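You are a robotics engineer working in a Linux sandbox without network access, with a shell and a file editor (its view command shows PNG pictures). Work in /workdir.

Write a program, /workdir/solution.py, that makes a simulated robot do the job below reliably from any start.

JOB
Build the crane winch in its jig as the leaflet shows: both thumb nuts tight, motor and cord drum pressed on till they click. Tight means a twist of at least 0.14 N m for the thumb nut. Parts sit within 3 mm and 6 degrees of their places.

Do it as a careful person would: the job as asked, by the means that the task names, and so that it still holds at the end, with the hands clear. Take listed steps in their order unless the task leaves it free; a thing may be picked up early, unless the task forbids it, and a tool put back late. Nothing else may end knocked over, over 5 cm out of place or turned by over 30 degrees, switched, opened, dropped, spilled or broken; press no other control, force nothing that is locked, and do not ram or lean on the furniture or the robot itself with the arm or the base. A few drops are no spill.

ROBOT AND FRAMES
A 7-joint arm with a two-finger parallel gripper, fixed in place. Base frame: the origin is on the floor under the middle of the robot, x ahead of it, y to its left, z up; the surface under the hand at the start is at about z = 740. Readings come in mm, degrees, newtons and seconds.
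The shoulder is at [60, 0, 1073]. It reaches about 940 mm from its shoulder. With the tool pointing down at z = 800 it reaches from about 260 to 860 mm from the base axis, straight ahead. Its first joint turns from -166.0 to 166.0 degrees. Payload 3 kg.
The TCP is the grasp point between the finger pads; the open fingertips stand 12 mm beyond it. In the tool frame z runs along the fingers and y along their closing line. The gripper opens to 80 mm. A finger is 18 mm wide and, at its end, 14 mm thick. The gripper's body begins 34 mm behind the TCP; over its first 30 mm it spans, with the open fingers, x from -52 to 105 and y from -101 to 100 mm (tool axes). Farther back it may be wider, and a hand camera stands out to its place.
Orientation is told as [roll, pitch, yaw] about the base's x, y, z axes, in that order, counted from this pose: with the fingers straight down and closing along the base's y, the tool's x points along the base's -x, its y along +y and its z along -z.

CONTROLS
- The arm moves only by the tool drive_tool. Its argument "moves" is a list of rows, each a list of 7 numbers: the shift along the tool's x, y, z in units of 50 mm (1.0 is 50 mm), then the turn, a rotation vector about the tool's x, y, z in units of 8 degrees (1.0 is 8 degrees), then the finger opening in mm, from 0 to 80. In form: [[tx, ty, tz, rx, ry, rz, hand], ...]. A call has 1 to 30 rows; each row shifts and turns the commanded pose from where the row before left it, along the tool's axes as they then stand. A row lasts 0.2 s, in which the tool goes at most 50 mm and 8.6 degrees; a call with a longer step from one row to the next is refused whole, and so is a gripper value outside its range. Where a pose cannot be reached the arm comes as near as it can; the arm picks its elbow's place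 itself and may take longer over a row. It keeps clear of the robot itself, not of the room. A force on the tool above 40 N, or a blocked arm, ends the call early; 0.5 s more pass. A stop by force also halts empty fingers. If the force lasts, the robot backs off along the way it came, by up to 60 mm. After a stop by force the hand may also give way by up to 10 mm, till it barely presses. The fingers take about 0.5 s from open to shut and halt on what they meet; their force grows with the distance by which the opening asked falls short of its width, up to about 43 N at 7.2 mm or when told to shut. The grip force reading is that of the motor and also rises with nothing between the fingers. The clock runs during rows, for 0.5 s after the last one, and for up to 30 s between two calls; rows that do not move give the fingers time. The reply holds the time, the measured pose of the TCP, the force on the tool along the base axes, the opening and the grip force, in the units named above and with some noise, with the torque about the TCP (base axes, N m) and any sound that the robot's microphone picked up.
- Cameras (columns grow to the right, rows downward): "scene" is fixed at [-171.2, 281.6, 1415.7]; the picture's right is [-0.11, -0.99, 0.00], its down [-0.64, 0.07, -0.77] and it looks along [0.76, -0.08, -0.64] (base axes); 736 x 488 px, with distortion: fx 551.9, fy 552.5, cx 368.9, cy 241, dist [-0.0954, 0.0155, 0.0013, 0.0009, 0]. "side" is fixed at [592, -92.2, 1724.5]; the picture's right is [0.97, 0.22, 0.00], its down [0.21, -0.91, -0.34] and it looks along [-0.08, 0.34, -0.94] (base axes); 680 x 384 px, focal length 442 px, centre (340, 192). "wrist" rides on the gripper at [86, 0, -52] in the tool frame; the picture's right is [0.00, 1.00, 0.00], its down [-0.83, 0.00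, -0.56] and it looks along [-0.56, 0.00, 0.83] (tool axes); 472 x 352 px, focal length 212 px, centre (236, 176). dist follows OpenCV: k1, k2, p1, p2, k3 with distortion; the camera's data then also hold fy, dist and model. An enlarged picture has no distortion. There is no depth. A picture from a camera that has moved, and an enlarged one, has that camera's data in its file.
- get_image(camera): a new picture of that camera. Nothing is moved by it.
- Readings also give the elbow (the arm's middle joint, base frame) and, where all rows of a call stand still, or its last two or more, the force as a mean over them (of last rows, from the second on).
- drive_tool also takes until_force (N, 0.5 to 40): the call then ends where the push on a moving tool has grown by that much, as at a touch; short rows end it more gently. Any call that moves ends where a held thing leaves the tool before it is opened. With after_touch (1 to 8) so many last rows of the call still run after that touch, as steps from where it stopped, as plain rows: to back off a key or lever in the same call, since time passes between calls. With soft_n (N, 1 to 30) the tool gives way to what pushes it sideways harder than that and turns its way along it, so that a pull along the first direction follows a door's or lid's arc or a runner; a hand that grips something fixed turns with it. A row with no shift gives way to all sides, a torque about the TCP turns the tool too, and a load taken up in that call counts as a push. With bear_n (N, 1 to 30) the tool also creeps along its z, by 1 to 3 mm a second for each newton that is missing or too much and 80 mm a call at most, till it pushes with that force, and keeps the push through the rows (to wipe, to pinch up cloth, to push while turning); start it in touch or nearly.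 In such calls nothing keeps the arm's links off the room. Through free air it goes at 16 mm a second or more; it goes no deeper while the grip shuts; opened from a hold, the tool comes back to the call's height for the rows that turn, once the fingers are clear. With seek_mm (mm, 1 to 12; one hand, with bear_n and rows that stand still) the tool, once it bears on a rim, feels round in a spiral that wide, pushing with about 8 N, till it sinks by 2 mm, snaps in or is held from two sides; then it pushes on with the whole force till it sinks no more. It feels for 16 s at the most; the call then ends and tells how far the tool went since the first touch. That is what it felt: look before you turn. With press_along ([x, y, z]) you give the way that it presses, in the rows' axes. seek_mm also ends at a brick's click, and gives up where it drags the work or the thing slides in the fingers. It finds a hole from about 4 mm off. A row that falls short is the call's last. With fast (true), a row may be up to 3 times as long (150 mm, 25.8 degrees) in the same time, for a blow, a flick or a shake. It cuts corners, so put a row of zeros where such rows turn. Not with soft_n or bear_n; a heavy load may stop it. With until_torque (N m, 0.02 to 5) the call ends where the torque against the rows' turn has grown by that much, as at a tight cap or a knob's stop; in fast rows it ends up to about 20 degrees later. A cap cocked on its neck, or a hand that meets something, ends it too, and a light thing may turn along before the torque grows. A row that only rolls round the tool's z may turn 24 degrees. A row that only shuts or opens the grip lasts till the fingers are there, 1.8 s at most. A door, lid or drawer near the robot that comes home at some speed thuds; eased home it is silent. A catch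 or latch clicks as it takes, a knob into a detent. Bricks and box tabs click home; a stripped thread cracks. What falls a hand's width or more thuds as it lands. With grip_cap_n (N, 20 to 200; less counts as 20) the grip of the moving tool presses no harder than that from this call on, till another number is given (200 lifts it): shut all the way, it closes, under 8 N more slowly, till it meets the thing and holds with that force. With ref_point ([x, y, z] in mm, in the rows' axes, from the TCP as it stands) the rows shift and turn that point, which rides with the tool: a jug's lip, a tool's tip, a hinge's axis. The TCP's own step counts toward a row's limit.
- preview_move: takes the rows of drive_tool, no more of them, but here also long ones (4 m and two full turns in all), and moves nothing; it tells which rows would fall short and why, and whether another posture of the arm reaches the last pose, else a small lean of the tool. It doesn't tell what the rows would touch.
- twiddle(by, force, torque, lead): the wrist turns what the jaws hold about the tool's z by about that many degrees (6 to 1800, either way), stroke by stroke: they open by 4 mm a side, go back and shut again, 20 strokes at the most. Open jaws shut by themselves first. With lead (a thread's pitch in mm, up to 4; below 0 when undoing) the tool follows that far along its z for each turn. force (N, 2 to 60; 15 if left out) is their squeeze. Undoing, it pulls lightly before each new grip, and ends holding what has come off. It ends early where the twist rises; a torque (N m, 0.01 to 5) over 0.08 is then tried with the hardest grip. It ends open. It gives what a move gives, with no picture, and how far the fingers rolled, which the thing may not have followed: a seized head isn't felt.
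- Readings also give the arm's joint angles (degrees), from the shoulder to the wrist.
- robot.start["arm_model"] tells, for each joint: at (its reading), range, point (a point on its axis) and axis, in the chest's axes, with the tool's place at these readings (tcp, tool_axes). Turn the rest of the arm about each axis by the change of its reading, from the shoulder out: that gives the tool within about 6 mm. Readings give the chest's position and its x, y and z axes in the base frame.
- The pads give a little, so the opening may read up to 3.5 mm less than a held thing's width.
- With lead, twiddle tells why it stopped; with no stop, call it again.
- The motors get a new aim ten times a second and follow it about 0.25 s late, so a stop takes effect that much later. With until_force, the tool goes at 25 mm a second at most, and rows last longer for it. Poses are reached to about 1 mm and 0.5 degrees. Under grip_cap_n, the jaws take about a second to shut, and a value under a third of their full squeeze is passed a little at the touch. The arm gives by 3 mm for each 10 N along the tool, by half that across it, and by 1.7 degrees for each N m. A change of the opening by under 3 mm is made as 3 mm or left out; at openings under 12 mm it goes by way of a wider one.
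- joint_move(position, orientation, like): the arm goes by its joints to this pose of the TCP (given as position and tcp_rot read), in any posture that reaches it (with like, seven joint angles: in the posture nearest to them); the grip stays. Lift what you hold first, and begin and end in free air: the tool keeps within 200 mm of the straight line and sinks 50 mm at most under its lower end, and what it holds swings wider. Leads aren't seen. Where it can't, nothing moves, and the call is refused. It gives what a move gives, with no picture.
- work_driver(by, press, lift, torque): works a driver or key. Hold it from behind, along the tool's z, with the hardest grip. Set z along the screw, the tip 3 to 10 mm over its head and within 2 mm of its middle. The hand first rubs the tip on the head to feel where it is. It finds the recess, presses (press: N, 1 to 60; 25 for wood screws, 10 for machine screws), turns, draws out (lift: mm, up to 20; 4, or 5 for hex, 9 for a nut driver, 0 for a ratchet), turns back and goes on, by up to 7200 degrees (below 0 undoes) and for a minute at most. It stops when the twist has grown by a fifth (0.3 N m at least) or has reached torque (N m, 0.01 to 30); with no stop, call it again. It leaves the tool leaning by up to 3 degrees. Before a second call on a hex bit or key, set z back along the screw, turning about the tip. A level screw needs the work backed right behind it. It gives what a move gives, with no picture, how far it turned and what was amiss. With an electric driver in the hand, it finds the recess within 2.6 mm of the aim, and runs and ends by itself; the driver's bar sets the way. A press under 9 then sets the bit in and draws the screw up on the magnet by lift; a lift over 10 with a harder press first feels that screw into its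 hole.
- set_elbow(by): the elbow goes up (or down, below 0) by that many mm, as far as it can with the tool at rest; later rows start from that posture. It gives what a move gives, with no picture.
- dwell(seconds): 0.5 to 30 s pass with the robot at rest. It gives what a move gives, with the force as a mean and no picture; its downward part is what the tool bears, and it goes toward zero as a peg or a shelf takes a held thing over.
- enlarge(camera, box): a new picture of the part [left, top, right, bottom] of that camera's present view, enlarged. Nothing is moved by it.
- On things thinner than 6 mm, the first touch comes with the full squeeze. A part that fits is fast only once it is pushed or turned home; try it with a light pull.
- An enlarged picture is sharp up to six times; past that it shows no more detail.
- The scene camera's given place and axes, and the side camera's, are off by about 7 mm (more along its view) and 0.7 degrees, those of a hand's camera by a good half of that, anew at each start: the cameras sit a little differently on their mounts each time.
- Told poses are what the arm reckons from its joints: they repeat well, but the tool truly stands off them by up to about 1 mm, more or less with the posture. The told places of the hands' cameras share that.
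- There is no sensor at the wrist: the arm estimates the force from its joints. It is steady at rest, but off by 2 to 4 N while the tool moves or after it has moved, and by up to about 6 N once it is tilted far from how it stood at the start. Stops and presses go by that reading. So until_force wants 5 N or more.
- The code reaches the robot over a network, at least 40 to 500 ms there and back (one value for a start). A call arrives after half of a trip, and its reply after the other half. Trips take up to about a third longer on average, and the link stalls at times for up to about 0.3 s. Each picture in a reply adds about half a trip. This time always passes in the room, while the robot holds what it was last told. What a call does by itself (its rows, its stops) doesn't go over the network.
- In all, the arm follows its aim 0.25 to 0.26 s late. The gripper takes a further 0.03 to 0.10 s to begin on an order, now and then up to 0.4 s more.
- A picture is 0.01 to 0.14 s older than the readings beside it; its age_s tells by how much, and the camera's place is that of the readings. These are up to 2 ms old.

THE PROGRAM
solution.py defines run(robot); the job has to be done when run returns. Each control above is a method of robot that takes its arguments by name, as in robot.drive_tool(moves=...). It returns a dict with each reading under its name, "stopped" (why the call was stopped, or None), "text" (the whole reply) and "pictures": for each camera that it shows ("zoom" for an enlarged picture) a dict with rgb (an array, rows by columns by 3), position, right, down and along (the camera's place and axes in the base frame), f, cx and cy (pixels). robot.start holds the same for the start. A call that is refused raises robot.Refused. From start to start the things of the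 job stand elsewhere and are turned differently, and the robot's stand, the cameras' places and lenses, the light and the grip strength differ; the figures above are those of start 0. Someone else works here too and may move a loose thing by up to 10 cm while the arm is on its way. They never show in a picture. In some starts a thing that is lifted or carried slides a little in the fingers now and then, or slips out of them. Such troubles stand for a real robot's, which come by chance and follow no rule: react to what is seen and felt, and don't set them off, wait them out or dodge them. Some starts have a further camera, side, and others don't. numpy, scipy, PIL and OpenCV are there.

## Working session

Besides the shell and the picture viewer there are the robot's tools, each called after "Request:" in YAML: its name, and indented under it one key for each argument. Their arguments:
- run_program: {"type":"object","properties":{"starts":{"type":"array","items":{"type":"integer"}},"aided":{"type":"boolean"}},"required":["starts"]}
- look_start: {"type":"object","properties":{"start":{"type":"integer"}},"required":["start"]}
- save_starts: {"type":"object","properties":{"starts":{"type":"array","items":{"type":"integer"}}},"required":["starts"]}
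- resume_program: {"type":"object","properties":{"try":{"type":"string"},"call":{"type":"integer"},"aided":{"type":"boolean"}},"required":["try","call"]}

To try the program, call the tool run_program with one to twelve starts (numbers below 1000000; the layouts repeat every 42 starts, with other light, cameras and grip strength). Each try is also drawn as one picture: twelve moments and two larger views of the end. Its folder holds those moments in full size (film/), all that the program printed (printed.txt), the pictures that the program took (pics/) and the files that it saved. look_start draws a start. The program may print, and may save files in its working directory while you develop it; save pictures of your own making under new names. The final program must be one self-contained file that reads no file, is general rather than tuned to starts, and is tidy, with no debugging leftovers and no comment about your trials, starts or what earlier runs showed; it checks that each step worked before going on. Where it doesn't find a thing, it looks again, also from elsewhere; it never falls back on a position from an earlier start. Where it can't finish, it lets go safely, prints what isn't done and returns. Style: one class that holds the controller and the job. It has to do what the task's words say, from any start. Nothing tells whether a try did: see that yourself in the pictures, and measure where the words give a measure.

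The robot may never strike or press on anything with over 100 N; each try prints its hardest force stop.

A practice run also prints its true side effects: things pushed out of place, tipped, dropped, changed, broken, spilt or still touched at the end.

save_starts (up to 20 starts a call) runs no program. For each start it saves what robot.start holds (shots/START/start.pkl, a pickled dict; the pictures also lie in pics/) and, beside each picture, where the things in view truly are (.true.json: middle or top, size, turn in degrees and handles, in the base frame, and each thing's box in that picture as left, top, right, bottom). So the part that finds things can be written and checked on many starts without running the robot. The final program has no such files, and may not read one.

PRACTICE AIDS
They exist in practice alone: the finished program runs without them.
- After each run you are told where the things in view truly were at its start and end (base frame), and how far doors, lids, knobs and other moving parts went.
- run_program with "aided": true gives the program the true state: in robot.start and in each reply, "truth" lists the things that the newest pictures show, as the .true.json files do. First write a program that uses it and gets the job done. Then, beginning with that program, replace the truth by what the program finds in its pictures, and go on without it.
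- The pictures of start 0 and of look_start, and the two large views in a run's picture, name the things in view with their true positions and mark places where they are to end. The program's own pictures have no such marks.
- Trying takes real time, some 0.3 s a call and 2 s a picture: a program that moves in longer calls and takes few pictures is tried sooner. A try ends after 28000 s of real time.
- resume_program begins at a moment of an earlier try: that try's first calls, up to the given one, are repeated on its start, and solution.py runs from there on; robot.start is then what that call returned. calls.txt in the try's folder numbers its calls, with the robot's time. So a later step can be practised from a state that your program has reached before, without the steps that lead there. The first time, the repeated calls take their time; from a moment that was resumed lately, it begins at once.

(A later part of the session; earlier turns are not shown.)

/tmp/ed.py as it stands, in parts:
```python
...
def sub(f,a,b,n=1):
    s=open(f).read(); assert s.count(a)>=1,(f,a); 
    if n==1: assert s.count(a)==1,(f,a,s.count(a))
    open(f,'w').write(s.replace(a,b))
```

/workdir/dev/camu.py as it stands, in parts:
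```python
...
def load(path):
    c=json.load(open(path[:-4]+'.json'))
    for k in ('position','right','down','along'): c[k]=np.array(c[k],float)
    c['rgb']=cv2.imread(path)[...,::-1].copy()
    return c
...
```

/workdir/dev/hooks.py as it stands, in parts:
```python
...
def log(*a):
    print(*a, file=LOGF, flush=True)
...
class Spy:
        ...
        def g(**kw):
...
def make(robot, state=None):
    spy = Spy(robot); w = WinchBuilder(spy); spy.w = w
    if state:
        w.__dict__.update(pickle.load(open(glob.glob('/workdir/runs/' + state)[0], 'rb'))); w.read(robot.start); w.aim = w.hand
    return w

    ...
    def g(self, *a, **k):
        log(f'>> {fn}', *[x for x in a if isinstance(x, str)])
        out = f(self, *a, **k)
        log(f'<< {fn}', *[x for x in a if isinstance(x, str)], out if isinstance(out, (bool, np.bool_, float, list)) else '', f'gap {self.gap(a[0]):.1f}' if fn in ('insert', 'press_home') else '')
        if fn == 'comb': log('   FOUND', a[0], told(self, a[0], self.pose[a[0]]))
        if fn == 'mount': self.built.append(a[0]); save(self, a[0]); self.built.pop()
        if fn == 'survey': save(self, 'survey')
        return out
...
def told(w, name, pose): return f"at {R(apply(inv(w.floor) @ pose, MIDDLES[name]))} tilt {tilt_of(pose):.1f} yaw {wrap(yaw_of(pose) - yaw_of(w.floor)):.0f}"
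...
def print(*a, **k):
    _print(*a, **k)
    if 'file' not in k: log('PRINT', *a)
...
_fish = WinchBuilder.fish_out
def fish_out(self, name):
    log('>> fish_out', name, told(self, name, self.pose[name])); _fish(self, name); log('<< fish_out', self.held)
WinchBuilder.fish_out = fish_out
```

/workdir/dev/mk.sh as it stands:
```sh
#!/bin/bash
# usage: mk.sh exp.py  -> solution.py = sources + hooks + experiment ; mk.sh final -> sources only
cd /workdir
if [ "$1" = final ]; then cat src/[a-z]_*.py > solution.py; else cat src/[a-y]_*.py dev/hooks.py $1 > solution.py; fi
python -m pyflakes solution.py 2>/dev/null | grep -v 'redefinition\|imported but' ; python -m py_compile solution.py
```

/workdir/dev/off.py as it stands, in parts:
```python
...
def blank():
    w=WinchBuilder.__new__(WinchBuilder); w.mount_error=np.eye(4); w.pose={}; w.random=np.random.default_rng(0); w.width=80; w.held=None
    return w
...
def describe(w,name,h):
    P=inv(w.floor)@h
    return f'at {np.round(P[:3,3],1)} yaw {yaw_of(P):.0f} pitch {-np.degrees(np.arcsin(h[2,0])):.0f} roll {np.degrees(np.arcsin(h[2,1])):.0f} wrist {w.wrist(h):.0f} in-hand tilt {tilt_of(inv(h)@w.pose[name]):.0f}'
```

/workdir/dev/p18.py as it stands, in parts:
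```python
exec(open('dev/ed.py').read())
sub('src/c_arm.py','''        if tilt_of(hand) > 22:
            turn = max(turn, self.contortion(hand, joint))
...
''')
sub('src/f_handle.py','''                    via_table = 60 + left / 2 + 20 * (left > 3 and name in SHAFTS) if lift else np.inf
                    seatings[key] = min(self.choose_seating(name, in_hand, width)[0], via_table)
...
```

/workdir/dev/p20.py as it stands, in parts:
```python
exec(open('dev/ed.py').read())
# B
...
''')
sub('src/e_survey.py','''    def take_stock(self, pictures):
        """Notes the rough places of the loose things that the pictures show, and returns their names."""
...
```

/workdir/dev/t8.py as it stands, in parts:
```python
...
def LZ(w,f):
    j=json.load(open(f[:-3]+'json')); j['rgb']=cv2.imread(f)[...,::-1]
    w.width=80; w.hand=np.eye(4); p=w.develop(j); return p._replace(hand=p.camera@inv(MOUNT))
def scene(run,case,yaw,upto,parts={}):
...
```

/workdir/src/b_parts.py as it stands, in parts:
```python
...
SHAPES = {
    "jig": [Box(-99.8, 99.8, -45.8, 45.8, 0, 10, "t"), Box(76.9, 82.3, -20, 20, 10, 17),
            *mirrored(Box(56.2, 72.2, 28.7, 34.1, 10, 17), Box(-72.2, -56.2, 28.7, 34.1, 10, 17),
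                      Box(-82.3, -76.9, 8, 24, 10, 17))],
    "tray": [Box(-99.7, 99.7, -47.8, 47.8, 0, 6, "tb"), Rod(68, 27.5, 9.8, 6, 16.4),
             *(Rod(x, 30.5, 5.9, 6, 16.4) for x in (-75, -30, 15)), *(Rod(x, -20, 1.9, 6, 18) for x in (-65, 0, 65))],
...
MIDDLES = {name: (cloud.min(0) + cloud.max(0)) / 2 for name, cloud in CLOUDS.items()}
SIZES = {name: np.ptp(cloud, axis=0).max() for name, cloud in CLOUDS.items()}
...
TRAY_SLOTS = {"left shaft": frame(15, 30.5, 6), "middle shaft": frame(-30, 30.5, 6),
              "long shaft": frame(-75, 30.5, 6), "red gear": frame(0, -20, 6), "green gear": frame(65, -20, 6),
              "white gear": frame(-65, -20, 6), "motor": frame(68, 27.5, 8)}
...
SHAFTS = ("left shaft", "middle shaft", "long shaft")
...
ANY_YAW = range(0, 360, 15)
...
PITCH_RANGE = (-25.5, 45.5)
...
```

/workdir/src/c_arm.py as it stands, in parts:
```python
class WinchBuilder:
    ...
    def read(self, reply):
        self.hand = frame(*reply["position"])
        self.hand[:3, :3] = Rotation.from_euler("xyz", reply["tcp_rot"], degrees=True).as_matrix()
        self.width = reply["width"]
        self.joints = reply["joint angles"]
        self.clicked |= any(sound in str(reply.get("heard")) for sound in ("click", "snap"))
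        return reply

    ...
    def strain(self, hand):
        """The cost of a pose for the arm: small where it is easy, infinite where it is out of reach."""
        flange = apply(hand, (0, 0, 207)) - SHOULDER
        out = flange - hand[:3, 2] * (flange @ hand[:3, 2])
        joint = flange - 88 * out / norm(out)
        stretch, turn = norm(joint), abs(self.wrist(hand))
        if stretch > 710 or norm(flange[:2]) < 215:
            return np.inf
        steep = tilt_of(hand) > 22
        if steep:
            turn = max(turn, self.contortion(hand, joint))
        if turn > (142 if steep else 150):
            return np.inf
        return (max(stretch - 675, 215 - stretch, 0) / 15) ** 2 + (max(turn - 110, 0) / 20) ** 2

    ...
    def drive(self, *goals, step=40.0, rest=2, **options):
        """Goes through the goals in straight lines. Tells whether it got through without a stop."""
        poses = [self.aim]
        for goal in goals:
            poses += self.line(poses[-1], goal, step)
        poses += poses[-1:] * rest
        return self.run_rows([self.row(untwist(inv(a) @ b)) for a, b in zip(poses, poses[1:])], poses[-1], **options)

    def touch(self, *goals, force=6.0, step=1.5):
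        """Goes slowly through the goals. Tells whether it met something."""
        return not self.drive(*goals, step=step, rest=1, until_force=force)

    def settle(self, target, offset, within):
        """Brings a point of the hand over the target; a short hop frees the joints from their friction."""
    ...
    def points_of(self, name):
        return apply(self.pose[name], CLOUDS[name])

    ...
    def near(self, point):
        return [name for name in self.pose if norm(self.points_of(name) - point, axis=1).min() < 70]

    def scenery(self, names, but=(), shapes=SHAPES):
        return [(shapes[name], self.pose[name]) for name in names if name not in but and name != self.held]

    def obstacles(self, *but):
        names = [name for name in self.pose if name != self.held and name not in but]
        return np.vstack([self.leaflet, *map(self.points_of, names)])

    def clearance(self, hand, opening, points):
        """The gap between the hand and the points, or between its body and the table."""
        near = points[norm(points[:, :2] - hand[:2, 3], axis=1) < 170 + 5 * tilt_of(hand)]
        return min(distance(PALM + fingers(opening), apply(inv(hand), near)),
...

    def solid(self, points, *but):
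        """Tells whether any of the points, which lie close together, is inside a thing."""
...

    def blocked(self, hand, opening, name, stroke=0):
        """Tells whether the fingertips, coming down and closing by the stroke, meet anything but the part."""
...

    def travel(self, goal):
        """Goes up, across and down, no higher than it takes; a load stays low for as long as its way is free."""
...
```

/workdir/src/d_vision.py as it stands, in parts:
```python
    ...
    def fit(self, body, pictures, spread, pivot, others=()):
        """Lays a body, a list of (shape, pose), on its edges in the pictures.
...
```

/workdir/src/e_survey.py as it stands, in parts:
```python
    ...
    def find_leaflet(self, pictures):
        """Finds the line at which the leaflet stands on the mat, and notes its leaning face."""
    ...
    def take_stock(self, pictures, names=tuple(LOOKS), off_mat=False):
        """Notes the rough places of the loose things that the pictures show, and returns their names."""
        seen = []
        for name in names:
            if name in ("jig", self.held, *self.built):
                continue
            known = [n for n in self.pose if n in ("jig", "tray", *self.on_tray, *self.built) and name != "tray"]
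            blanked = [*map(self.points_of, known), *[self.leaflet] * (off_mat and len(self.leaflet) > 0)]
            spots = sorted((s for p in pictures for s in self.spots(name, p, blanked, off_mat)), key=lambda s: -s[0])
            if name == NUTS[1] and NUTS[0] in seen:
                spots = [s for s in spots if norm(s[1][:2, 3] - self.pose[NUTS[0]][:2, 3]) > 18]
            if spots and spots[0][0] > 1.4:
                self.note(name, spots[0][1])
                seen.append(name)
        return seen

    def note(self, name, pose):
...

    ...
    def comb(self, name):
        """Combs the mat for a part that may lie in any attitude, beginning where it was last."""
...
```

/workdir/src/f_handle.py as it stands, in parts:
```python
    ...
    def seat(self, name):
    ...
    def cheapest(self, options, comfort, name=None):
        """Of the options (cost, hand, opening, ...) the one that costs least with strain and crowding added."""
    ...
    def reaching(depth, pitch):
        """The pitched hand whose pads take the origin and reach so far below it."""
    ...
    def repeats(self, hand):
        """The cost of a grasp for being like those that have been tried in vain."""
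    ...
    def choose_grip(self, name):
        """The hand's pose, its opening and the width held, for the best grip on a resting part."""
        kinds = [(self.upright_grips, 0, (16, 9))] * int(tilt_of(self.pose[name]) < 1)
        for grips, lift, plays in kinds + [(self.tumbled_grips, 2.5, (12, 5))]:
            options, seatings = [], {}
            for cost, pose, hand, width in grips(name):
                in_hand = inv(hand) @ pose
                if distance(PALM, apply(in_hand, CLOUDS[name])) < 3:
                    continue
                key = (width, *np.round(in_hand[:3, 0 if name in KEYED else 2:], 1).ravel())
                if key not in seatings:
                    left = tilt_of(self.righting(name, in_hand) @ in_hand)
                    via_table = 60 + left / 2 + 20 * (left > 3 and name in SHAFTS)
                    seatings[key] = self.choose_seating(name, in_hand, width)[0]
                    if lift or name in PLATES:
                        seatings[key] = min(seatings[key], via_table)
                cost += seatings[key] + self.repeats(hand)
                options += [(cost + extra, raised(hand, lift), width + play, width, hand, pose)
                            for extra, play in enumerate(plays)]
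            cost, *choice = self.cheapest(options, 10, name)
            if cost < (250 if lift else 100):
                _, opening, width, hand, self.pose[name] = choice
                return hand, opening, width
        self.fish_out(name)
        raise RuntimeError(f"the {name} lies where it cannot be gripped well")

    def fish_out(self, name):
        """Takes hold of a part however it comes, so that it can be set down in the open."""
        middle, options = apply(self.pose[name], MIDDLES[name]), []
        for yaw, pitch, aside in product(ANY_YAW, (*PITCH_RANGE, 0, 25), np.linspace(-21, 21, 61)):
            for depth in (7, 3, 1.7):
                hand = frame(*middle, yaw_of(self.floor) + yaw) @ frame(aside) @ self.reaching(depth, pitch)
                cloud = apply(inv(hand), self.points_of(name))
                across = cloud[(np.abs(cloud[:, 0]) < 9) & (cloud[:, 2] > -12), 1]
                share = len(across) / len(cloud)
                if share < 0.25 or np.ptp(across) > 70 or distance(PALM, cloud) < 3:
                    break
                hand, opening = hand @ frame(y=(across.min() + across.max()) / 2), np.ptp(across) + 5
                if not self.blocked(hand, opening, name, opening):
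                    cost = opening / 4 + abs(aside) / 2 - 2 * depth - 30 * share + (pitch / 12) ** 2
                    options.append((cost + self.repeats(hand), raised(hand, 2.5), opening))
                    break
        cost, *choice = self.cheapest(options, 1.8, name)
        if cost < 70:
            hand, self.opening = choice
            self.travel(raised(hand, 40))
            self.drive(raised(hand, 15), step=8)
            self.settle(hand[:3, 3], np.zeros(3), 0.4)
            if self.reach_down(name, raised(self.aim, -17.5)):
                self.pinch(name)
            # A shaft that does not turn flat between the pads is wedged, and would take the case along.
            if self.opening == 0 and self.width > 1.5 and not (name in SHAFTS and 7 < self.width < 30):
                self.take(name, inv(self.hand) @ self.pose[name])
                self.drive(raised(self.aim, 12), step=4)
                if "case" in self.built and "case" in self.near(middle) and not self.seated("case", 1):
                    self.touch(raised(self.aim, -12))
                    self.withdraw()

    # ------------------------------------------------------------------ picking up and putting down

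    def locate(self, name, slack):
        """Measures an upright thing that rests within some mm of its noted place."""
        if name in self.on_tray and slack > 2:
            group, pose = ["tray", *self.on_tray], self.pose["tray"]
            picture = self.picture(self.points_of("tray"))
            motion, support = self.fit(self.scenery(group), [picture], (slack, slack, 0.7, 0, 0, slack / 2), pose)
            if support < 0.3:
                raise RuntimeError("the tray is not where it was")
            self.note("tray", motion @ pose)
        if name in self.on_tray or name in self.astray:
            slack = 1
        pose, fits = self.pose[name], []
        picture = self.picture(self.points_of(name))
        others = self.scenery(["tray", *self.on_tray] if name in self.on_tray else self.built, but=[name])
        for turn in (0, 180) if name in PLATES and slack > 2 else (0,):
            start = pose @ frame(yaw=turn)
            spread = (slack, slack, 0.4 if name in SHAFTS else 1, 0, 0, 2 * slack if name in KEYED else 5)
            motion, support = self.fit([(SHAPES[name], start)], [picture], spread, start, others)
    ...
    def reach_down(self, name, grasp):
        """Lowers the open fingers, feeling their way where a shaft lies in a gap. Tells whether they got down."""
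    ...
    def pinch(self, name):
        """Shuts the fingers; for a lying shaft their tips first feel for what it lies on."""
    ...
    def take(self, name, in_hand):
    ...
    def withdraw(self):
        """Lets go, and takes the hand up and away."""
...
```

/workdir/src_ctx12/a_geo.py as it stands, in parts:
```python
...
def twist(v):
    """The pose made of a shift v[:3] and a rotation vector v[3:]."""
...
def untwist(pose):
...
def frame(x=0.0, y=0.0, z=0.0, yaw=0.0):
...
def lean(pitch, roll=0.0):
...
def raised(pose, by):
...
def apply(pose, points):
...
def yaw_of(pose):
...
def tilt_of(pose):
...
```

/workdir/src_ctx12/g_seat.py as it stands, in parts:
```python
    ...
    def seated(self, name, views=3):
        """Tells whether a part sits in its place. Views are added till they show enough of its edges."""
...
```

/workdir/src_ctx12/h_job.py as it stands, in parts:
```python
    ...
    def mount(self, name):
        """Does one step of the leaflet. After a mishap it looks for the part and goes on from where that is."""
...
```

```bash
cd /workdir; cat > dev/p21.py <<'E'
exec(open('dev/ed.py').read())
sub('src/e_survey.py','''            if spots and spots[0][0] > 1.4:
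''','''            # Off the mat stand other things that may pass for it.
            if off_mat and name in self.pose:
                spots = [s for s in spots if norm(s[1][:2, 3] - self.pose[name][:2, 3]) < 130]
            if spots and spots[0][0] > 1.4:
''')
# C and D
sub('src/f_handle.py','''        self.fish_out(name)
        raise RuntimeError(f"the {name} lies where it cannot be gripped well")

    def fish_out(self, name):
        """Takes hold of a part however it comes, so that it can be set down in the open."""
        middle, options = apply(self.pose[name], MIDDLES[name]), []
''','''        if not self.fish_out(name) and name in SHAFTS:
            self.drag(name)
        raise RuntimeError(f"the {name} lies where it cannot be gripped well")

    def rough_grips(self, name):
        """Any way to get a part between the pads, as (cost, hand, opening, how far the jaws sweep it along)."""
        middle = apply(self.pose[name], MIDDLES[name])
''')
s=open('src/f_handle.py').read()
a=s.index('''                hand, opening = hand @ frame(y=(across.min() + across.max()) / 2), np.ptp(across) + 5''')
b=s.index('''    # ------------------------------------------------------------------ picking up and putting down''')
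s=s[:a]+'''                hand, opening = hand @ frame(y=(across.min() + across.max()) / 2), np.ptp(across) + 5
                if not self.blocked(hand, opening, name, opening):
                    cost = opening / 4 + abs(aside) / 2 - 2 * depth - 30 * share + (pitch / 12) ** 2
                    yield cost + self.repeats(hand), raised(hand, 2.5), opening, 0
                    for sweep in (38 - opening / 2, opening / 2 - 38) if abs(aside) < 1 else ():
                        if not self.blocked(hand @ frame(y=sweep), 80, name, 80):
                            yield cost + 25, raised(hand, 2.5) @ frame(y=sweep), 80, sweep
                    break

    def fish_out(self, name):
        """Takes hold of a part however it comes, to set it down in the open. Tells whether there was a way to try."""
        cost, *choice = self.cheapest(self.rough_grips(name), 1.8, name)
        if cost > 70:
            return False
        hand, self.opening, sweep = choice
        by_case = "case" in self.built and "case" in self.near(apply(self.pose[name], MIDDLES[name]))
        self.travel(raised(hand, 40))
        self.drive(raised(hand, 15), step=8)
        self.settle(hand[:3, 3], np.zeros(3), 0.4)
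        if self.reach_down(name, raised(self.aim, -17.5)):
            self.pinch(name)
        # A shaft that does not turn flat between the pads is wedged, and would take the case along.
        if self.opening == 0 and self.width > 1.5 and not (name in SHAFTS and 7 < self.width < 30):
            self.take(name, frame(y=sweep) @ inv(self.hand) @ self.pose[name])
            self.drive(raised(self.aim, 12), step=4)
            if by_case and not self.seated("case", 1):
                self.touch(raised(self.aim, -12))
                self.withdraw()
        return True

    def drag(self, name):
        """Presses one fingertip on a shaft that lies in a corner, and draws it lengthwise to where there is room."""
        pose, cloud, options = self.pose[name], self.points_of(name), []
        middle, heading = apply(pose, MIDDLES[name]), np.degrees(np.arctan2(pose[1, 2], pose[0, 2]))
        for course in (heading, heading + 180):
            steps = (apply(frame(yaw=course), (length, 0, 0)) for length in range(4, 33, 4))
            way = list(takewhile(lambda step: not self.solid(middle + np.outer((0, 1), 0.5 * SIZES[name] * step / norm(step)) + step, name), steps))
            for yaw, along, across in product(range(0, 360, 30), (0, -8, 8), (0, -2, 2, -4, 4, -6, 6)):
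                hand = frame(*middle[:2], cloud[:, 2].max(), course) @ frame(along, across, 12, yaw) @ frame(y=27)
                free = list(takewhile(lambda step: not self.blocked(frame(*step) @ hand, 42, name), [np.zeros(3), *way]))
                if len(free) > 2:
                    cost = abs(along) / 4 + abs(across) - norm(free[-1]) + self.repeats(hand)
                    options.append((cost, hand, 40, free[-1]))
        cost, *choice = self.cheapest(options, 3, name)
        if cost < 50:
            hand, self.opening, step = choice
            self.tried.append(hand)
            self.travel(raised(hand, 40))
            self.drive(raised(hand, 15), step=8)
            self.settle(hand[:3, 3], np.zeros(3), 0.4)
            if self.touch(raised(self.aim, -19)) and self.hand[2, 3] < hand[2, 3] + 2.5:
                self.drive(frame(*step) @ self.aim, step=2, bear_n=5)
                self.pose[name] = frame(*step) @ pose

'''+s[b:]
open('src/f_handle.py','w').write(s)
E
python dev/p21.py; sed -n 86,112p src/f_handle.py; ls runs/046_start39/pics | head -30 | tr '\n' ' '; cat runs/046_start39/pics/012_zoom.json
```

```text
                    seatings[key] = self.choose_seating(name, in_hand, width)[0]
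                    if lift or name in PLATES:
                        seatings[key] = min(seatings[key], via_table)
                cost += seatings[key] + self.repeats(hand)
                options += [(cost + extra, raised(hand, lift), width + play, width, hand, pose)
                            for extra, play in enumerate(plays)]
            cost, *choice = self.cheapest(options, 10, name)
            if cost < (250 if lift else 100):
                _, opening, width, hand, self.pose[name] = choice
                return hand, opening, width
        if not self.fish_out(name) and name in SHAFTS:
            self.drag(name)
        raise RuntimeError(f"the {name} lies where it cannot be gripped well")

    def rough_grips(self, name):
        """Any way to get a part between the pads, as (cost, hand, opening, how far the jaws sweep it along)."""
        middle = apply(self.pose[name], MIDDLES[name])
        for yaw, pitch, aside in product(ANY_YAW, (*PITCH_RANGE, 0, 25), np.linspace(-21, 21, 61)):
            for depth in (7, 3, 1.7):
                hand = frame(*middle, yaw_of(self.floor) + yaw) @ frame(aside) @ self.reaching(depth, pitch)
                cloud = apply(inv(hand), self.points_of(name))
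                across = cloud[(np.abs(cloud[:, 0]) < 9) & (cloud[:, 2] > -12), 1]
                share = len(across) / len(cloud)
                if share < 0.25 or np.ptp(across) > 70 or distance(PALM, cloud) < 3:
                    break
                hand, opening = hand @ frame(y=(across.min() + across.max()) / 2), np.ptp(across) + 5
                if not self.blocked(hand, opening, name, opening):
000_scene.json 000_scene.png 000_side.json 000_side.png 000_wrist.json 000_wrist.png 002_zoom.json 002_zoom.png 005_zoom.json 005_zoom.png 007_zoom.json 007_zoom.png 015_zoom.json 015_zoom.png 018_zoom.json 018_zoom.png 020_zoom.json 020_zoom.png 023_zoom.json 023_zoom.png 025_zoom.json 025_zoom.png 028_zoom.json 028_zoom.png 031_zoom.json 031_zoom.png 035_zoom.json 035_zoom.png 038_zoom.json 038_zoom.png cat: runs/046_start39/pics/012_zoom.json: No such file or directory
```

```bash
cd /workdir; cat > dev/t14.py <<'E'
exec(open('dev/t8.py').read().split("if __name__")[0])
w=scene('046_start30',(596,277),-45,'drum',{'drum':(916,143,0),'tray':(636,67,-49)})
for yaw in (0,5,10):
  for dx in (0,-4,4):
    w.floor=frame(596,277,739.5,-45+yaw)@frame(5); w.pose['drum']=frame(916+dx,143+dx,739.5)
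    t=time.time(); c,*ch=w.cheapest(w.rough_grips('drum'),1.8,'drum')
    print(round(c,1),describe(w,'drum',ch[0]) if ch else '',ch[1:],w.clearance(ch[0],ch[1],w.obstacles('drum')) if ch else '',round(time.time()-t,1))
# state of start 39
run='046_start39'
w=blank(); w.joints=[0]*7; w.tried=[]; w.astray=set(); w.on_tray=list(TRAY_SLOTS); w.opening=80; w.built=[]
G=lambda n: LZ(w,f'runs/{run}/pics/{n:03d}_zoom.png')
h=G(20).hand
w.floor=frame(*h[:2,3],740,yaw_of(h)-90); w.floor=w.floor@frame(0,-30)
sights=[]
for n in (15,18,20,23,25):
    p=G(n); m,s=w.fit([(SHAPES['jig'],w.floor)],[p],(6,6,5,.6,.6,1),w.floor); print(n,s); sights.append((p.camera,m@w.floor))
level=G(28).hand[2,3]-85.8; print('level',level)
marks = np.array(list(product((-80, 80), (-80, 80), (10,))))
def misses(v):
    jig = frame(v[6], v[7], level, v[8])
    gaps = [apply(camera @ twist(v) @ inv(camera) @ seen, marks) - apply(jig, marks) for camera, seen in sights]
    return np.r_[np.ravel(gaps), v[:3] / 10, v[3:6]]
v = least_squares(misses, np.r_[np.zeros(6), w.floor[:2, 3], yaw_of(w.floor)], loss="soft_l1").x
w.mount_error=twist(v); w.floor=w.pose['jig']=frame(v[6],v[7],level,v[8]); print(v.round(2))
P=[G(5),G(7)]; w.find_leaflet(P); print(w.take_stock(P))
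w.pose['case']=w.seat('case'); w.built=['case']
for n in (44,47,49,52,59,61,63,65,67,69,71):
    try: p=G(n); print(n,describe(w,'case',p.hand))
    except Exception as e: pass
pickle.dump(w.__dict__,open('dev/s39.pkl','wb'))
E
python dev/t14.py
```

```text
169.4 at [331.4 117.1  22.3] yaw -120 pitch 46 roll 0 wrist -142 in-hand tilt 45 [80, np.float64(20.53593791017306)] -0.8143766682798343 3.5
0.7 at [313.8 117.5  22.2] yaw 75 pitch -26 roll 0 wrist 24 in-hand tilt 26 [np.float64(34.92230774267392), 0] 5.855116213882428 3.5
1437.9 at [327.2 119.3  22.3] yaw -135 pitch 46 roll 0 wrist -127 in-hand tilt 46 [80, np.float64(20.5)] -13.379350023392405 3.4
399.2 at [320.7  93.   22.2] yaw 60 pitch -25 roll 0 wrist 34 in-hand tilt 25 [np.float64(34.31841520036551), 0] -3.348175890682569 3.7
3.6 at [323.   86.3  22.2] yaw 75 pitch -26 roll 0 wrist 19 in-hand tilt 25 [np.float64(34.29623231090244), 0] 10.952814008554924 3.4
2135.2 at [333.5  88.9  22.3] yaw -150 pitch 46 roll 0 wrist -116 in-hand tilt 46 [80, np.float64(20.545738931051773)] -20.21968019360375 3.4
3.3 at [328.2  63.9  22.2] yaw 60 pitch -26 roll 0 wrist 29 in-hand tilt 26 [np.float64(34.36216355793914), 0] 0.6296790438205448 3.0
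-2.2 at [329.7  62.5  22.2] yaw 60 pitch -26 roll 0 wrist 29 in-hand tilt 26 [np.float64(34.919507370367114), 0] 0.8086443128049154 3.3
1797.7 at [341.7  59.5  22.3] yaw -150 pitch 46 roll 0 wrist -122 in-hand tilt 46 [80, np.float64(20.529889340239222)] -16.924322690198295 3.4
15 0.8633036613464355
18 0.8429644107818604
20 0.8388428092002869
23 0.8583627343177795
25 0.8605933785438538
level 923.6131130332155
[-8.6000e-01  6.6940e+01 -1.7820e+02  3.7000e-01 -1.3000e-01  1.3000e-01
  5.9461e+02  2.6812e+02 -4.5180e+01]
['tray', 'bridge', 'drum', 'spacer', 'left nut', 'right nut']
47 at [ 1.000e-01  7.500e+00 -1.416e+02] yaw 1 pitch -0 roll 0 wrist 116 in-hand tilt 0
61 at [ 277.9   21.1 -102. ] yaw -9 pitch -0 roll 0 wrist 106 in-hand tilt 0
65 at [ 278.1   20.9 -146. ] yaw -10 pitch -0 roll -0 wrist 107 in-hand tilt 0
```

```bash
cd /workdir; cat > dev/p22.py <<'E'
exec(open('dev/ed.py').read())
sub('src/c_arm.py','stretch > 710','stretch > 714')
sub('src/f_handle.py','''product(ANY_YAW, (*PITCH_RANGE, 0, 25), np.linspace(-21, 21, 61)):
            for depth in (7, 3, 1.7):
                hand = frame(*middle, yaw_of(self.floor) + yaw) @ frame(aside) @ self.reaching(depth, pitch)
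''','''product(ANY_YAW, (*PITCH_RANGE, 0, 25, -31), np.linspace(-21, 21, 61)):
            for depth in (7, 3, 1.7) if pitch > -30 else (1.7,):
                hand = frame(*middle, yaw_of(self.floor) + yaw) @ frame(aside) @ self.reaching(depth, pitch)
''')
E
python dev/p22.py; sed -i 's/level=G(28).hand\[2,3\]-85.8/level=G(31).hand[2,3]-85.8/; s/for n in (44,47,49,52,59,61,63,65,67,69,71)/for n in range(26,72)/' dev/t14.py; python dev/t14.py
```

```text
2.7 at [313.6 122.5  22.2] yaw 75 pitch -26 roll 0 wrist 24 in-hand tilt 26 [np.float64(34.92230774267392), 0] 3.4427845616755235 4.2
-2.0 at [314.7 120.9  22.2] yaw 75 pitch -26 roll 0 wrist 24 in-hand tilt 26 [np.float64(34.92230774267392), 0] 3.9869943344856438 4.6
11.2 at [314.2 130.3  27.7] yaw 75 pitch -31 roll 0 wrist 25 in-hand tilt 31 [np.float64(34.92230774267398), 0] 0.9295645299319104 4.3
9.6 at [324.7  97.5  27.7] yaw 75 pitch -31 roll 0 wrist 19 in-hand tilt 31 [np.float64(34.86782387951462), 0] 5.353854070594366 4.9
0.6 at [323.8  90.4  22.2] yaw 75 pitch -26 roll 0 wrist 19 in-hand tilt 25 [np.float64(34.867823879514674), 0] 10.952814008554924 4.1
11.5 at [325.2 103.2  27.7] yaw 75 pitch -31 roll 0 wrist 20 in-hand tilt 31 [np.float64(34.867823879514674), 0] 5.353854070594366 4.9
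3.3 at [328.2  63.9  22.2] yaw 60 pitch -26 roll 0 wrist 29 in-hand tilt 26 [np.float64(34.36216355793914), 0] 0.6296790438205448 4.7
-2.2 at [329.7  62.5  22.2] yaw 60 pitch -26 roll 0 wrist 29 in-hand tilt 26 [np.float64(34.919507370367114), 0] 0.8086443128049154 3.6
15.1 at [332.6  70.5  27.7] yaw 75 pitch -31 roll 0 wrist 14 in-hand tilt 31 [np.float64(34.92661617832914), 0] 5.353854070594366 4.5
15 0.8633036613464355
18 0.8429644107818604
20 0.8388428092002869
23 0.8583627343177795
25 0.8605933785438538
level 924.2078381982427
[-8.7000e-01  6.7170e+01 -1.7875e+02  3.7000e-01 -1.3000e-01  1.3000e-01
  5.9459e+02  2.6810e+02 -4.5180e+01]
['tray', 'bridge', 'drum', 'spacer', 'left nut', 'right nut']
28 at [-168.8 -209.6   85.2] yaw 90 pitch 8 roll -0 wrist 42 in-hand tilt 8
31 at [ 190.8 -208.9   85.8] yaw 90 pitch 8 roll -0 wrist -2 in-hand tilt 8
35 at [  -0.3 -208.3   86.6] yaw 90 pitch 8 roll -0 wrist 17 in-hand tilt 8
38 at [-367.9   61.7  -97. ] yaw 100 pitch -0 roll 0 wrist 51 in-hand tilt 0
42 at [-368.2   66.2 -171.2] yaw 101 pitch -0 roll 0 wrist 50 in-hand tilt 0
47 at [ 1.000e-01  7.500e+00 -1.422e+02] yaw 1 pitch -0 roll 0 wrist 116 in-hand tilt 0
48 at [ 1.000e-01  7.500e+00 -1.421e+02] yaw 1 pitch -0 roll 0 wrist 116 in-hand tilt 0
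50 at [  -0.5    7.9 -152.8] yaw 0 pitch -0 roll 0 wrist 117 in-hand tilt 0
51 at [  -0.4    8.  -152.7] yaw 0 pitch -0 roll 0 wrist 117 in-hand tilt 0
58 at [  -1.4    7.1 -116. ] yaw 0 pitch -0 roll 0 wrist 117 in-hand tilt 0
61 at [ 277.9   21.1 -102.6] yaw -9 pitch -0 roll 0 wrist 106 in-hand tilt 0
62 at [ 277.9   21.  -102.6] yaw -9 pitch -0 roll 0 wrist 106 in-hand tilt 0
65 at [ 278.1   21.  -146.6] yaw -10 pitch -0 roll -0 wrist 107 in-hand tilt 0
```

```bash
cd /workdir; python - <<'E'
s=open('dev/t14.py').read()
s=s[:s.index("w=scene")]+s[s.index("# state of"):]
s=s.replace('level=G(31).hand[2,3]-85.8','level=739.2')
s=s[:s.index('for n in range(26,72)')]+'''
calls=[l.split() for l in open(f'runs/{run}/calls.txt')]; en=[int(c[0]) for c in calls if c[3]=='enlarge']
fs=sorted(glob.glob(f'runs/{run}/pics/*_zoom.png'))
for f,c in list(zip(fs,en))[14:34]: print(f[-12:-9],'call',c,describe(w,'case',LZ(w,f).hand))
i=[k for k,c in enumerate(en) if c>=58][0]
p=G(58); m,s=w.fit([(SHAPES['case'],w.pose['case'])],[p],(1,1,1,.3,.3,1),w.pose['case']); print(s,untwist(inv(w.pose['case'])@m@w.pose['case']).round(1)); w.pose['case']=m@w.pose['case']
p=G(61); grp=['tray',*w.on_tray]; m,s=w.fit(w.scenery(grp),[p],(5,5,.7,0,0,2.5),w.pose['tray']); print(s); w.note('tray',m@w.pose['tray'])
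w.on_tray.remove('left shaft'); w.astray={'case','left shaft'}; w.pose['left shaft']=w.floor@frame(49,20,15.2)@lean(90)@frame(z=-17.5)
w.taken=w.in_hand=np.eye(4); w.grip_width=0; w.clicked=False
pickle.dump({k:v for k,v in w.__dict__.items() if k!='pics'},open('dev/s39.pkl','wb'))
'''
open('dev/t15.py','w').write(s)
E
python dev/t15.py
```

```text
15 0.8633036613464355
18 0.8429644107818604
20 0.8388428092002869
23 0.8583627343177795
25 0.8605933785438538
level 739.2
[-1.9000e-01 -2.7600e+00 -6.6000e+00  2.8000e-01 -9.0000e-02  6.0000e-02
  5.9883e+02  2.7328e+02 -4.5080e+01]
['tray', 'bridge', 'drum', 'spacer', 'left nut', 'right nut']
048 call 37 at [ 0.8  0.9 43. ] yaw 1 pitch -0 roll 0 wrist 116 in-hand tilt 0
050 call 39 at [ 0.2  1.3 32.2] yaw 0 pitch -0 roll 0 wrist 117 in-hand tilt 0
051 call 40 at [ 0.2  1.3 32.3] yaw 0 pitch -0 roll 0 wrist 117 in-hand tilt 0
058 call 46 at [-0.7  0.4 69. ] yaw 0 pitch -0 roll 0 wrist 117 in-hand tilt 0
061 call 48 at [278.6  13.9  82.4] yaw -9 pitch -0 roll 0 wrist 106 in-hand tilt 0
062 call 49 at [278.7  13.8  82.4] yaw -9 pitch -0 roll 0 wrist 106 in-hand tilt 0
065 call 52 at [278.8  13.8  38.4] yaw -10 pitch -0 roll -0 wrist 107 in-hand tilt 0
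074 call 59 at [-32.9 -48.4 186.2] yaw 65 pitch -0 roll 0 wrist 53 in-hand tilt 0
076 call 61 at [ 42.4 -12.4 186.2] yaw 165 pitch -0 roll 0 wrist -52 in-hand tilt 0
078 call 63 at [ 12.6  50.1 186.2] yaw -115 pitch -0 roll 0 wrist -128 in-hand tilt 0
081 call 65 at [-32.3 -21.4 178.1] yaw -135 pitch 30 roll 0 wrist -106 in-hand tilt 30
083 call 67 at [ 97.1  42.4 199. ] yaw -155 pitch 0 roll -0 wrist -95 in-hand tilt 0
085 call 69 at [ 62.5 -32.5 198.8] yaw 105 pitch 0 roll -0 wrist 5 in-hand tilt 0
088 call 71 at [ -6.1  15.  198.7] yaw 5 pitch -0 roll 0 wrist 113 in-hand tilt 0
092 call 74 at [ -6.3  14.9 199.1] yaw 5 pitch -0 roll 0 wrist 113 in-hand tilt 0
094 call 76 at [ 61.4 -33.1 199. ] yaw 105 pitch -0 roll 0 wrist 5 in-hand tilt 0
096 call 78 at [ 97.   42.6 199.3] yaw -155 pitch 0 roll -0 wrist -95 in-hand tilt 0
100 call 81 at [ 97.4  43.  198.8] yaw -155 pitch 0 roll -0 wrist -95 in-hand tilt 0
102 call 83 at [ 62.4 -32.4 199. ] yaw 105 pitch -0 roll -0 wrist 5 in-hand tilt 0
104 call 85 at [ -6.   15.4 199.4] yaw 5 pitch -0 roll 0 wrist 113 in-hand tilt 0
0.8831045627593994 [-0.1  0.5  0.3  0.  -0.2  0. ]
0.7492110133171082
```

```bash
cd /workdir; cat > dev/p23.py <<'E'
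s=open('src/f_handle.py').read()
a=s.index('    def drag(self, name):')
b=s.index('''    # ------------------------------------------------------------------ picking up and putting down''')
s=s[:a]+'''    def drag(self, name):
        """Presses one fingertip on a shaft that lies in a corner, and draws it lengthwise to where there is room."""
        pose, options = self.pose[name], []
        middle, heading = apply(pose, MIDDLES[name]), np.degrees(np.arctan2(pose[1, 2], pose[0, 2]))
        for course in (frame(*middle, heading), frame(*middle, heading + 180)):
            lengths = list(takewhile(lambda x: not self.solid(apply(course, [(SIZES[name] / 2 + x, 0, 0)]), name),
                                     range(0, 33, 4)))
            for yaw, along, across in product(range(0, 360, 30), (0, -8, 8), range(-6, 7, 2)):
                way = (course @ frame(along + x, across, 14, yaw) @ frame(y=27) for x in lengths)
                way = list(takewhile(lambda hand: not self.blocked(hand, 41, name), way))
                if len(way) > 2:
                    cost = abs(along) / 4 + abs(across) - 4 * len(way) + self.repeats(way[0])
                    options.append((cost, way[0], 40, way[-1] @ inv(way[0])))
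        cost, *choice = self.cheapest(options, 3, name)
        if cost < 50:
            hand, self.opening, stroke = choice
            self.tried.append(hand)
            self.hover(hand)
            if self.touch(raised(self.aim, -19)) and self.hand[2, 3] < hand[2, 3] + 2.5:
                self.drive(stroke @ self.aim, step=2, bear_n=5)
                self.pose[name] = stroke @ pose

'''+s[b:]
s=s.replace('''        self.travel(raised(hand, 40))
        self.drive(raised(hand, 15), step=8)
        self.settle(hand[:3, 3], np.zeros(3), 0.4)
        if self.reach_down''','''        self.hover(hand)
        if self.reach_down''')
s=s.replace('''    def fish_out(self, name):''','''    def hover(self, hand):
        """Brings the hand exactly over this pose, 15 mm above it."""
        self.travel(raised(hand, 40))
        self.drive(raised(hand, 15), step=8)
        self.settle(hand[:3, 3], np.zeros(3), 0.4)

    def fish_out(self, name):''')
s=s.replace("if not self.fish_out(name) and name in SHAFTS:","if not self.fish_out(name) and name in SHAFTS and tilt_of(self.pose[name]) > 80:")
open('src/f_handle.py','w').write(s)
E
python dev/p23.py; cat >> dev/hooks.py <<'E'
_drag = WinchBuilder.drag
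def drag(self, name):
    log('>> drag', name, told(self, name, self.pose[name])); _drag(self, name); log('<< drag', told(self, name, self.pose[name]))
WinchBuilder.drag = drag
E
python - <<'E'
s=open('/workdir/dev/hooks.py').read()
s=s.replace("_fish(self, name); log('<< fish_out', self.held)","out = _fish(self, name); log('<< fish_out', self.held, out); return out")
open('/workdir/dev/hooks.py','w').write(s)
E
cat > dev/t16.py <<'E'
exec(open('dev/off.py').read())
def fresh(x,y,a):
    w=blank(); w.__dict__.update(pickle.load(open('dev/s39.pkl','rb'))); w.hand=w.aim=w.floor@frame(0,0,200,90)
    w.pose['left shaft']=w.pose['case']@frame(x,y,5.3,a)@lean(90)@frame(z=-17.5); return w
n='left shaft'
for x,y,a in ((49,20,0),(49,23.3,0),(54,23.3,0),(-54,-23.3,0),(52,18,15),(20,20,0),(-52,12,0),(52,-12,-20),(65,14,60),(-40,0,90),(48,0,60),(0,23.3,0),(0,12,0),(71,0,90)):
    w=fresh(x,y,a); t=time.time(); got=[]
    w.hover=lambda h: got.append(describe(w,n,h)); w.touch=lambda *a,**k: True; w.reach_down=lambda *a: False; w.opening=80
    def drive(g,**k): got.append(np.round(apply(inv(w.pose['case']),apply(g@inv(w.aim)@w.pose[n],MIDDLES[n]))).tolist())
    w.drive=drive; w.hand=frame(z=-500)@w.hand
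    try: h,o,wd=w.choose_grip(n); got.append('GRIP '+describe(w,n,h))
    except RuntimeError: pass
    print((x,y,a),got,round(w.opening),'%.0fs'%(time.time()-t))
E
python dev/t16.py
```

```text
(49, 20, 0) ['at [48.8 43.5 29.8] yaw 0 pitch -0 roll 0 wrist 114 in-hand tilt 90', [17.0, 20.0, 5.0]] 40 25s
(49, 23.3, 0) ['at [48.8 44.8 29.8] yaw 0 pitch -0 roll 0 wrist 114 in-hand tilt 90', [17.0, 23.0, 5.0]] 40 24s
(54, 23.3, 0) ['at [45.8 44.8 29.8] yaw 0 pitch -0 roll 0 wrist 114 in-hand tilt 90', [22.0, 23.0, 5.0]] 40 24s
(-54, -23.3, 0) ['at [-46.2 -43.8  29.4] yaw -180 pitch -0 roll 0 wrist -60 in-hand tilt 90', [-22.0, -23.0, 5.0]] 40 20s
(52, 18, 15) ['at [59.9 40.7 29.8] yaw -15 pitch -0 roll 0 wrist 128 in-hand tilt 90', [37.0, 14.0, 5.0]] 40 26s
(20, 20, 0) ['at [19.8 18.6 31.2] yaw 90 pitch 25 roll 0 wrist 26 in-hand tilt 90'] 40 23s
(-52, 12, 0) ['at [-44.2 -12.5  29.4] yaw -180 pitch -0 roll 0 wrist -59 in-hand tilt 90', [-20.0, 12.0, 5.0]] 40 25s
(52, -12, -20) ['at [34.8 -3.9 30.1] yaw 135 pitch 46 roll 0 wrist -21 in-hand tilt 130'] 9 25s
(65, 14, 60) ['at [51.5  3.6 27.4] yaw 0 pitch -0 roll 0 wrist 113 in-hand tilt 90'] 15 20s
(-40, 0, 90) ['GRIP at [-40.2  15.1  28.6] yaw 90 pitch 45 roll -0 wrist 31 in-hand tilt 44'] 80 2s
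(48, 0, 60) ['at [47.8  0.5 27.3] yaw 30 pitch -0 roll 0 wrist 83 in-hand tilt 90'] 20 35s
(0, 23.3, 0) ['at [-0.2 16.1 27.1] yaw 90 pitch -0 roll 0 wrist 27 in-hand tilt 90'] 40 25s
(0, 12, 0) ['at [-0.2 16.  27.1] yaw 90 pitch -0 roll 0 wrist 27 in-hand tilt 90'] 40 22s
(71, 0, 90) [] 80 17s
```

```bash
cd /workdir; cat > dev/y.py <<'E'
def run(robot):
    w = make(robot, '../dev/s39.pkl')
    w.comb('left shaft')
    w.mount('left shaft')
    print('mounted')
E
dev/mk.sh dev/y.py
```

```text
(no output)
```

Request:
resume_program:
  try: "046_start39"
  call: 71
  aided: true

```text
start 39: the program ran to its end; ended at 441 s after 85 calls; force stops 0; side effects: none; picture: runs/049_start39/film.png
truly, at the start (base frame, mm): winch case middle [380.0, 573.0, 763.0], turned 55.0 degrees; long shaft middle [775.0, 170.0, 775.0], turned 110.0 degrees; short shaft middle [790.0, 128.0, 763.0], turned 110.0 degrees; short shaft middle [805.0, 86.0, 763.0], turned 110.0 degrees; red gear middle [753.0, 83.0, 756.0], turned 110.0 degrees; green gear middle [775.0, 22.0, 756.0], turned 110.0 degrees; white gear middle [731.0, 144.0, 756.0], turned 110.0 degrees; bridge plate middle [397.0, 243.0, 746.0], turned -25.0 degrees; spacer middle [576.0, 169.0, 744.0], turned -127.0 degrees; thumb nut middle [470.0, 354.0, 747.0], turned -90.0 degrees; thumb nut middle [526.0, 92.0, 747.0], turned 118.0 degrees; winch motor middle [820.0, 35.0, 766.0], turned -70.0 degrees; cord drum middle [601.0, 4.0, 752.0], turned -145.0 degrees; centre column middle [224.0, 648.0, 801.0], turned -45.0 degrees; collar middle [161.0, 592.0, 744.0], turned 135.0 degrees
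truly, at the end (base frame, mm): winch case middle [595.0, 277.0, 773.0], turned -45.0 degrees; long shaft middle [775.0, 170.0, 775.0], turned 110.0 degrees; short shaft middle [790.0, 128.0, 763.0], turned 110.0 degrees; short shaft middle [584.0, 288.0, 770.0], turned 16.0 degrees; red gear middle [753.0, 83.0, 756.0], turned 110.0 degrees; green gear middle [775.0, 22.0, 756.0], turned 110.0 degrees; white gear middle [731.0, 144.0, 756.0], turned 110.0 degrees; bridge plate middle [397.0, 243.0, 746.0], turned -25.0 degrees; spacer middle [576.0, 169.0, 744.0], turned -127.0 degrees; thumb nut middle [470.0, 354.0, 747.0], turned -90.0 degrees; thumb nut middle [526.0, 92.0, 747.0], turned 118.0 degrees; winch motor middle [821.0, 35.0, 766.0], turned -70.0 degrees; cord drum middle [601.0, 4.0, 752.0], turned -145.0 degrees; leaflet middle [820.0, 400.0, 873.0], turned -58.0 degrees; gear stand middle [772.0, 90.0, 749.0], turned -70.0 degrees
Trying again: the left shaft lies where it cannot be gripped well.
Trying again: the left shaft lies where it cannot be gripped well.
Trying again: the left shaft has to be gripped anew.
mounted
```

```bash
cd /workdir; grep -v '^   fit\|TRUE in hand' runs/049_start39/log.txt | cut -c1-230 | head -70
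```

```text
>> comb left shaft
#1 t189 drive n4  p [-4.58, 15.12, 197.8] [0.0, -0.1, 5.1] F [-1.8, 1.2, -0.4] T 0.08 w 80.0 g 0.0 j3/7 -23.8 60.0  
#3 t193 drive n15  p [63.58, -32.37, 197.5] [-0.1, -0.1, 104.9] F [1.0, -0.4, -0.7] T 0.14 w 80.0 g 0.0 j3/7 -10.1 -42.6  
#5 t198 drive n15  p [98.62, 43.12, 197.8] [-0.1, 0.1, 205.1] F [0.0, 1.1, -1.5] T 0.08 w 80.0 g 0.1 j3/7 3.0 -138.7  
   REC r6 left shaft 3d [49.0, 20.0, 42.0] score 0.65 at [47.6, 20.5, 15.3] tilt 84.0 yaw -166 7.8s
<< comb left shaft  
   FOUND left shaft at [47.6, 20.5, 15.6] tilt 90.0 yaw -176
>> mount left shaft
>> pick left shaft
=== STATE grip6 after call 6
>> fish_out left shaft at [47.6, 20.5, 15.6] tilt 90.0 yaw -176
<< fish_out None False
>> drag left shaft at [47.6, 20.5, 15.6] tilt 90.0 yaw -176
#7 t233 drive n30  p [46.01, 43.76, 69.9] [0.0, 0.1, 4.4] F [-0.5, 0.6, -0.6] T 0.22 w 40.0 g 0.0 j3/7 -23.5 50.3  
#8 t234 drive n2  p [46.08, 43.55, 70.3] [0.1, 0.0, 4.4] F [-0.2, 0.8, -0.5] T 0.21 w 40.0 g 0.0 j3/7 -23.5 50.2  
#9 t236 drive n6  p [45.73, 43.76, 45.2] [0.1, 0.0, 4.4] F [-0.4, 0.3, 0.9] T 0.28 w 40.0 g 0.1 j3/7 -22.2 49.7  
#10 t240 drive n14 {'until_force': 6.0} p [46.01, 45.03, 30.1] [0.0, 0.0, 4.4] F [0.0, 1.9, -0.2] T 0.17 w 40.0 g 0.0 j3/7 -21.4 49.6 stopped in row 14: the force on the tool changed by as much as was ask 
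#11 t244 drive n19 {'bear_n': 5} p [14.41, 42.8, 29.9] [0.0, -0.2, 4.5] F [1.5, 0.0, 5.1] T -0.06 w 40.0 g 0.3 j3/7 -21.2 51.9  
    TEXT mean force: [1.62, -0.06, 4.44] | torque: [-0.33, -0.02, -0.06]
<< drag at [15.7, 18.0, 15.6] tilt 90.0 yaw -176
PRINT Trying again: the left shaft lies where it cannot be gripped well.
#12 t246 drive n5  p [13.91, 42.3, 72.1] [-0.1, -0.2, 4.5] F [-1.2, 0.1, -0.8] T 0.08 w 40.0 g 0.1 j3/7 -23.1 53.2  
>> comb left shaft
#13 t248 drive n8  p [-33.76, -4.93, 184.9] [0.3, -0.1, 25.0] F [0.7, 0.6, -1.6] T 0.21 w 80.0 g 0.0 j3/7 -24.4 42.1  
    TRUE moved short shaft [34.9, 21.9, 15.8] yaw -83.9 tilt 90
#15 t252 drive n15  p [46.95, -26.95, 184.9] [-0.1, 0.0, 125.1] F [-0.4, 1.2, -1.3] T 0.21 w 80.0 g 0.1 j3/7 -12.1 -61.9  
#17 t257 drive n15  p [54.55, 56.57, 184.7] [-0.3, 0.0, 225.0] F [-0.1, 0.0, -0.1] T 0.03 w 80.0 g 0.0 j3/7 4.2 -154.5  
   REC r18 left shaft 3d [16.0, 18.0, 29.0] score 0.66 at [34.5, 20.8, 14.6] tilt 92.2 yaw -180 5.0s
#19 t264 drive n4  p [73.29, 58.93, 194.0] [-0.3, 0.0, 225.0] F [-1.1, 0.7, 0.4] T 0.0 w 80.0 g 0.1 j3/7 4.2 -156.0  
#21 t268 drive n15  p [66.18, -23.96, 194.1] [0.0, -0.4, 124.8] F [0.8, 1.0, -1.2] T 0.03 w 80.0 g 0.1 j3/7 -11.9 -63.5  
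#23 t272 drive n15  p [-14.38, -2.35, 194.4] [0.2, 0.1, 24.9] F [-0.3, -0.2, -1.2] T 0.18 w 80.0 g 0.2 j3/7 -24.2 40.7  
   REC r24 left shaft 3d [35.0, 21.0, 39.0] score 0.65 at [34.5, 20.8, 15.1] tilt 88.4 yaw -179 7.0s
<< comb left shaft  
   FOUND left shaft at [34.5, 20.8, 15.6] tilt 90.0 yaw -175
>> pick left shaft
=== STATE grip24 after call 24
>> fish_out left shaft at [34.5, 20.8, 15.6] tilt 90.0 yaw -175
#25 t306 drive n15  p [34.38, 16.66, 67.1] [0.2, -0.1, 89.7] F [-0.4, 0.7, -2.0] T 0.2 w 40.0 g 0.1 j3/7 -13.0 -29.1  
#26 t308 drive n6  p [33.96, 16.24, 41.8] [0.2, -0.1, 89.7] F [-0.8, 0.8, -0.1] T 0.17 w 40.0 g 0.1 j3/7 -12.0 -29.5  
#27 t310 drive n7  p [34.88, 16.87, 42.0] [0.2, -0.1, 89.7] F [1.4, 1.3, -0.4] T 0.17 w 40.0 g 0.1 j3/7 -12.0 -29.4  
#28 t313 drive n7  p [34.88, 16.73, 41.7] [0.2, -0.1, 89.7] F [0.8, 0.2, -0.5] T 0.13 w 40.0 g 0.0 j3/7 -11.9 -29.4  
#29 t315 drive n6 {'until_force': 10} p [34.52, 17.23, 26.0] [0.1, -0.1, 89.6] F [-0.2, -0.4, 1.9] T 0.14 w 40.0 g 0.1 j3/7 -11.4 -29.5  
#30 t316 drive n5 {'until_force': 6.0} p [34.45, 17.16, 26.1] [0.1, -0.1, 89.6] F [-0.1, -0.2, 0.3] T 0.11 w 40.0 g 0.0 j3/7 -11.3 -29.5 stopped in row 4: the force on the tool changed by as much as was aske 
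#31 t318 drive n3  p [34.45, 17.16, 26.2] [0.1, -0.1, 90.1] F [1.3, 0.5, -0.6] T 0.14 w 33.4 g 36.0 j3/7 -11.2 -29.9  
#32 t320 drive n5  p [34.66, 17.23, 37.8] [0.1, -0.1, 90.1] F [0.8, 0.8, -1.9] T -0.04 w 33.4 g 36.0 j3/7 -11.5 -29.7  
>> seated case
<< seated case True 
<< fish_out left shaft True
PRINT Trying again: the left shaft lies where it cannot be gripped well.
>> put_down
#34 t323 drive n4  p [34.66, 16.66, 62.3] [0.1, -0.1, 90.1] F [0.3, 1.0, -2.6] T 0.0 w 33.4 g 36.3 j3/7 -12.1 -29.1  
#35 t326 drive n13  p [139.86, -122.99, 40.0] [0.2, 1.1, 75.7] F [-1.1, -0.1, -0.3] T 0.05 w 33.4 g 36.2 j3/7 -16.0 -34.2  
#36 t330 drive n21 {'until_force': 6} p [139.93, -124.05, 13.6] [0.2, 1.1, 75.7] F [-0.2, 1.0, -0.1] T 0.17 w 33.4 g 36.3 j3/7 -14.2 -35.1 stopped in row 16: the force on the tool changed by as much as was ask 
<< put_down  
#37 t332 drive n3  p [140.0, -124.13, 13.7] [0.2, 1.1, 75.7] F [0.2, 0.8, -0.9] T 0.15 w 42.4 g 0.0 j3/7 -14.2 -35.1  
#38 t334 drive n5  p [139.72, -123.84, 58.1] [0.2, 1.1, 75.7] F [0.0, 1.0, -0.8] T 0.14 w 42.4 g 0.0 j3/7 -16.7 -33.0  
>> comb left shaft
#39 t336 drive n7  p [117.15, -169.27, 173.2] [-0.2, 0.1, 65.0] F [0.3, 0.1, 0.5] T 0.29 w 79.5 g 0.0 j3/7 -23.8 -15.3  
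    TRUE moved short shaft [141.2, -119.4, 2.8] yaw -97.9 tilt 90
#41 t340 drive n15  p [193.05, -134.52, 173.2] [0.2, 0.0, 164.8] F [0.8, 0.4, -0.8] T 0.14 w 79.5 g 0.1 j3/7 -13.3 -119.7  
#43 t346 drive n25  p [88.57, -106.02, 173.1] [0.1, -0.1, -15.3] F [0.2, 0.2, -0.1] T 0.21 w 79.5 g 0.0 j3/7 -35.0 65.6  
   REC r44 left shaft 3d [141.0, -121.0, 18.0] score 0.66 at [140.4, -120.3, 2.2] tilt 88.7 yaw -9 2.7s
<< comb left shaft  
   FOUND left shaft at [140.4, -120.3, 2.1] tilt 90.0 yaw -7
>> pick left shaft
=== STATE grip44 after call 44
   GRIP left shaft at [140.4, -120.3, 2.1] tilt 90.0 yaw -7 pitch -26 roll 0 wrist -75 in-hand tilt 64 hold [-13.0, 0.0, 29.7] (16, 4) 2.4s
#45 t359 drive n30  p [152.51, -120.93, 77.2] [0.1, -25.3, 172.6] F [0.1, -1.5, -1.0] T -0.15 w 15.8 g 0.0 j3/7 -4.3 -144.6  
#46 t360 drive n3  p [152.09, -121.63, 43.8] [0.2, -25.3, 172.5] F [-0.7, -0.2, -1.5] T 0.06 w 15.8 g 0.0 j3/7 -3.4 -145.9  
#47 t361 drive n1  p [152.72, -121.42, 34.7] [0.2, -25.3, 172.5] F [-1.1, -0.4, -0.7] T 0.07 w 15.8 g 0.2 j3/7 -4.5 -146.8  
```

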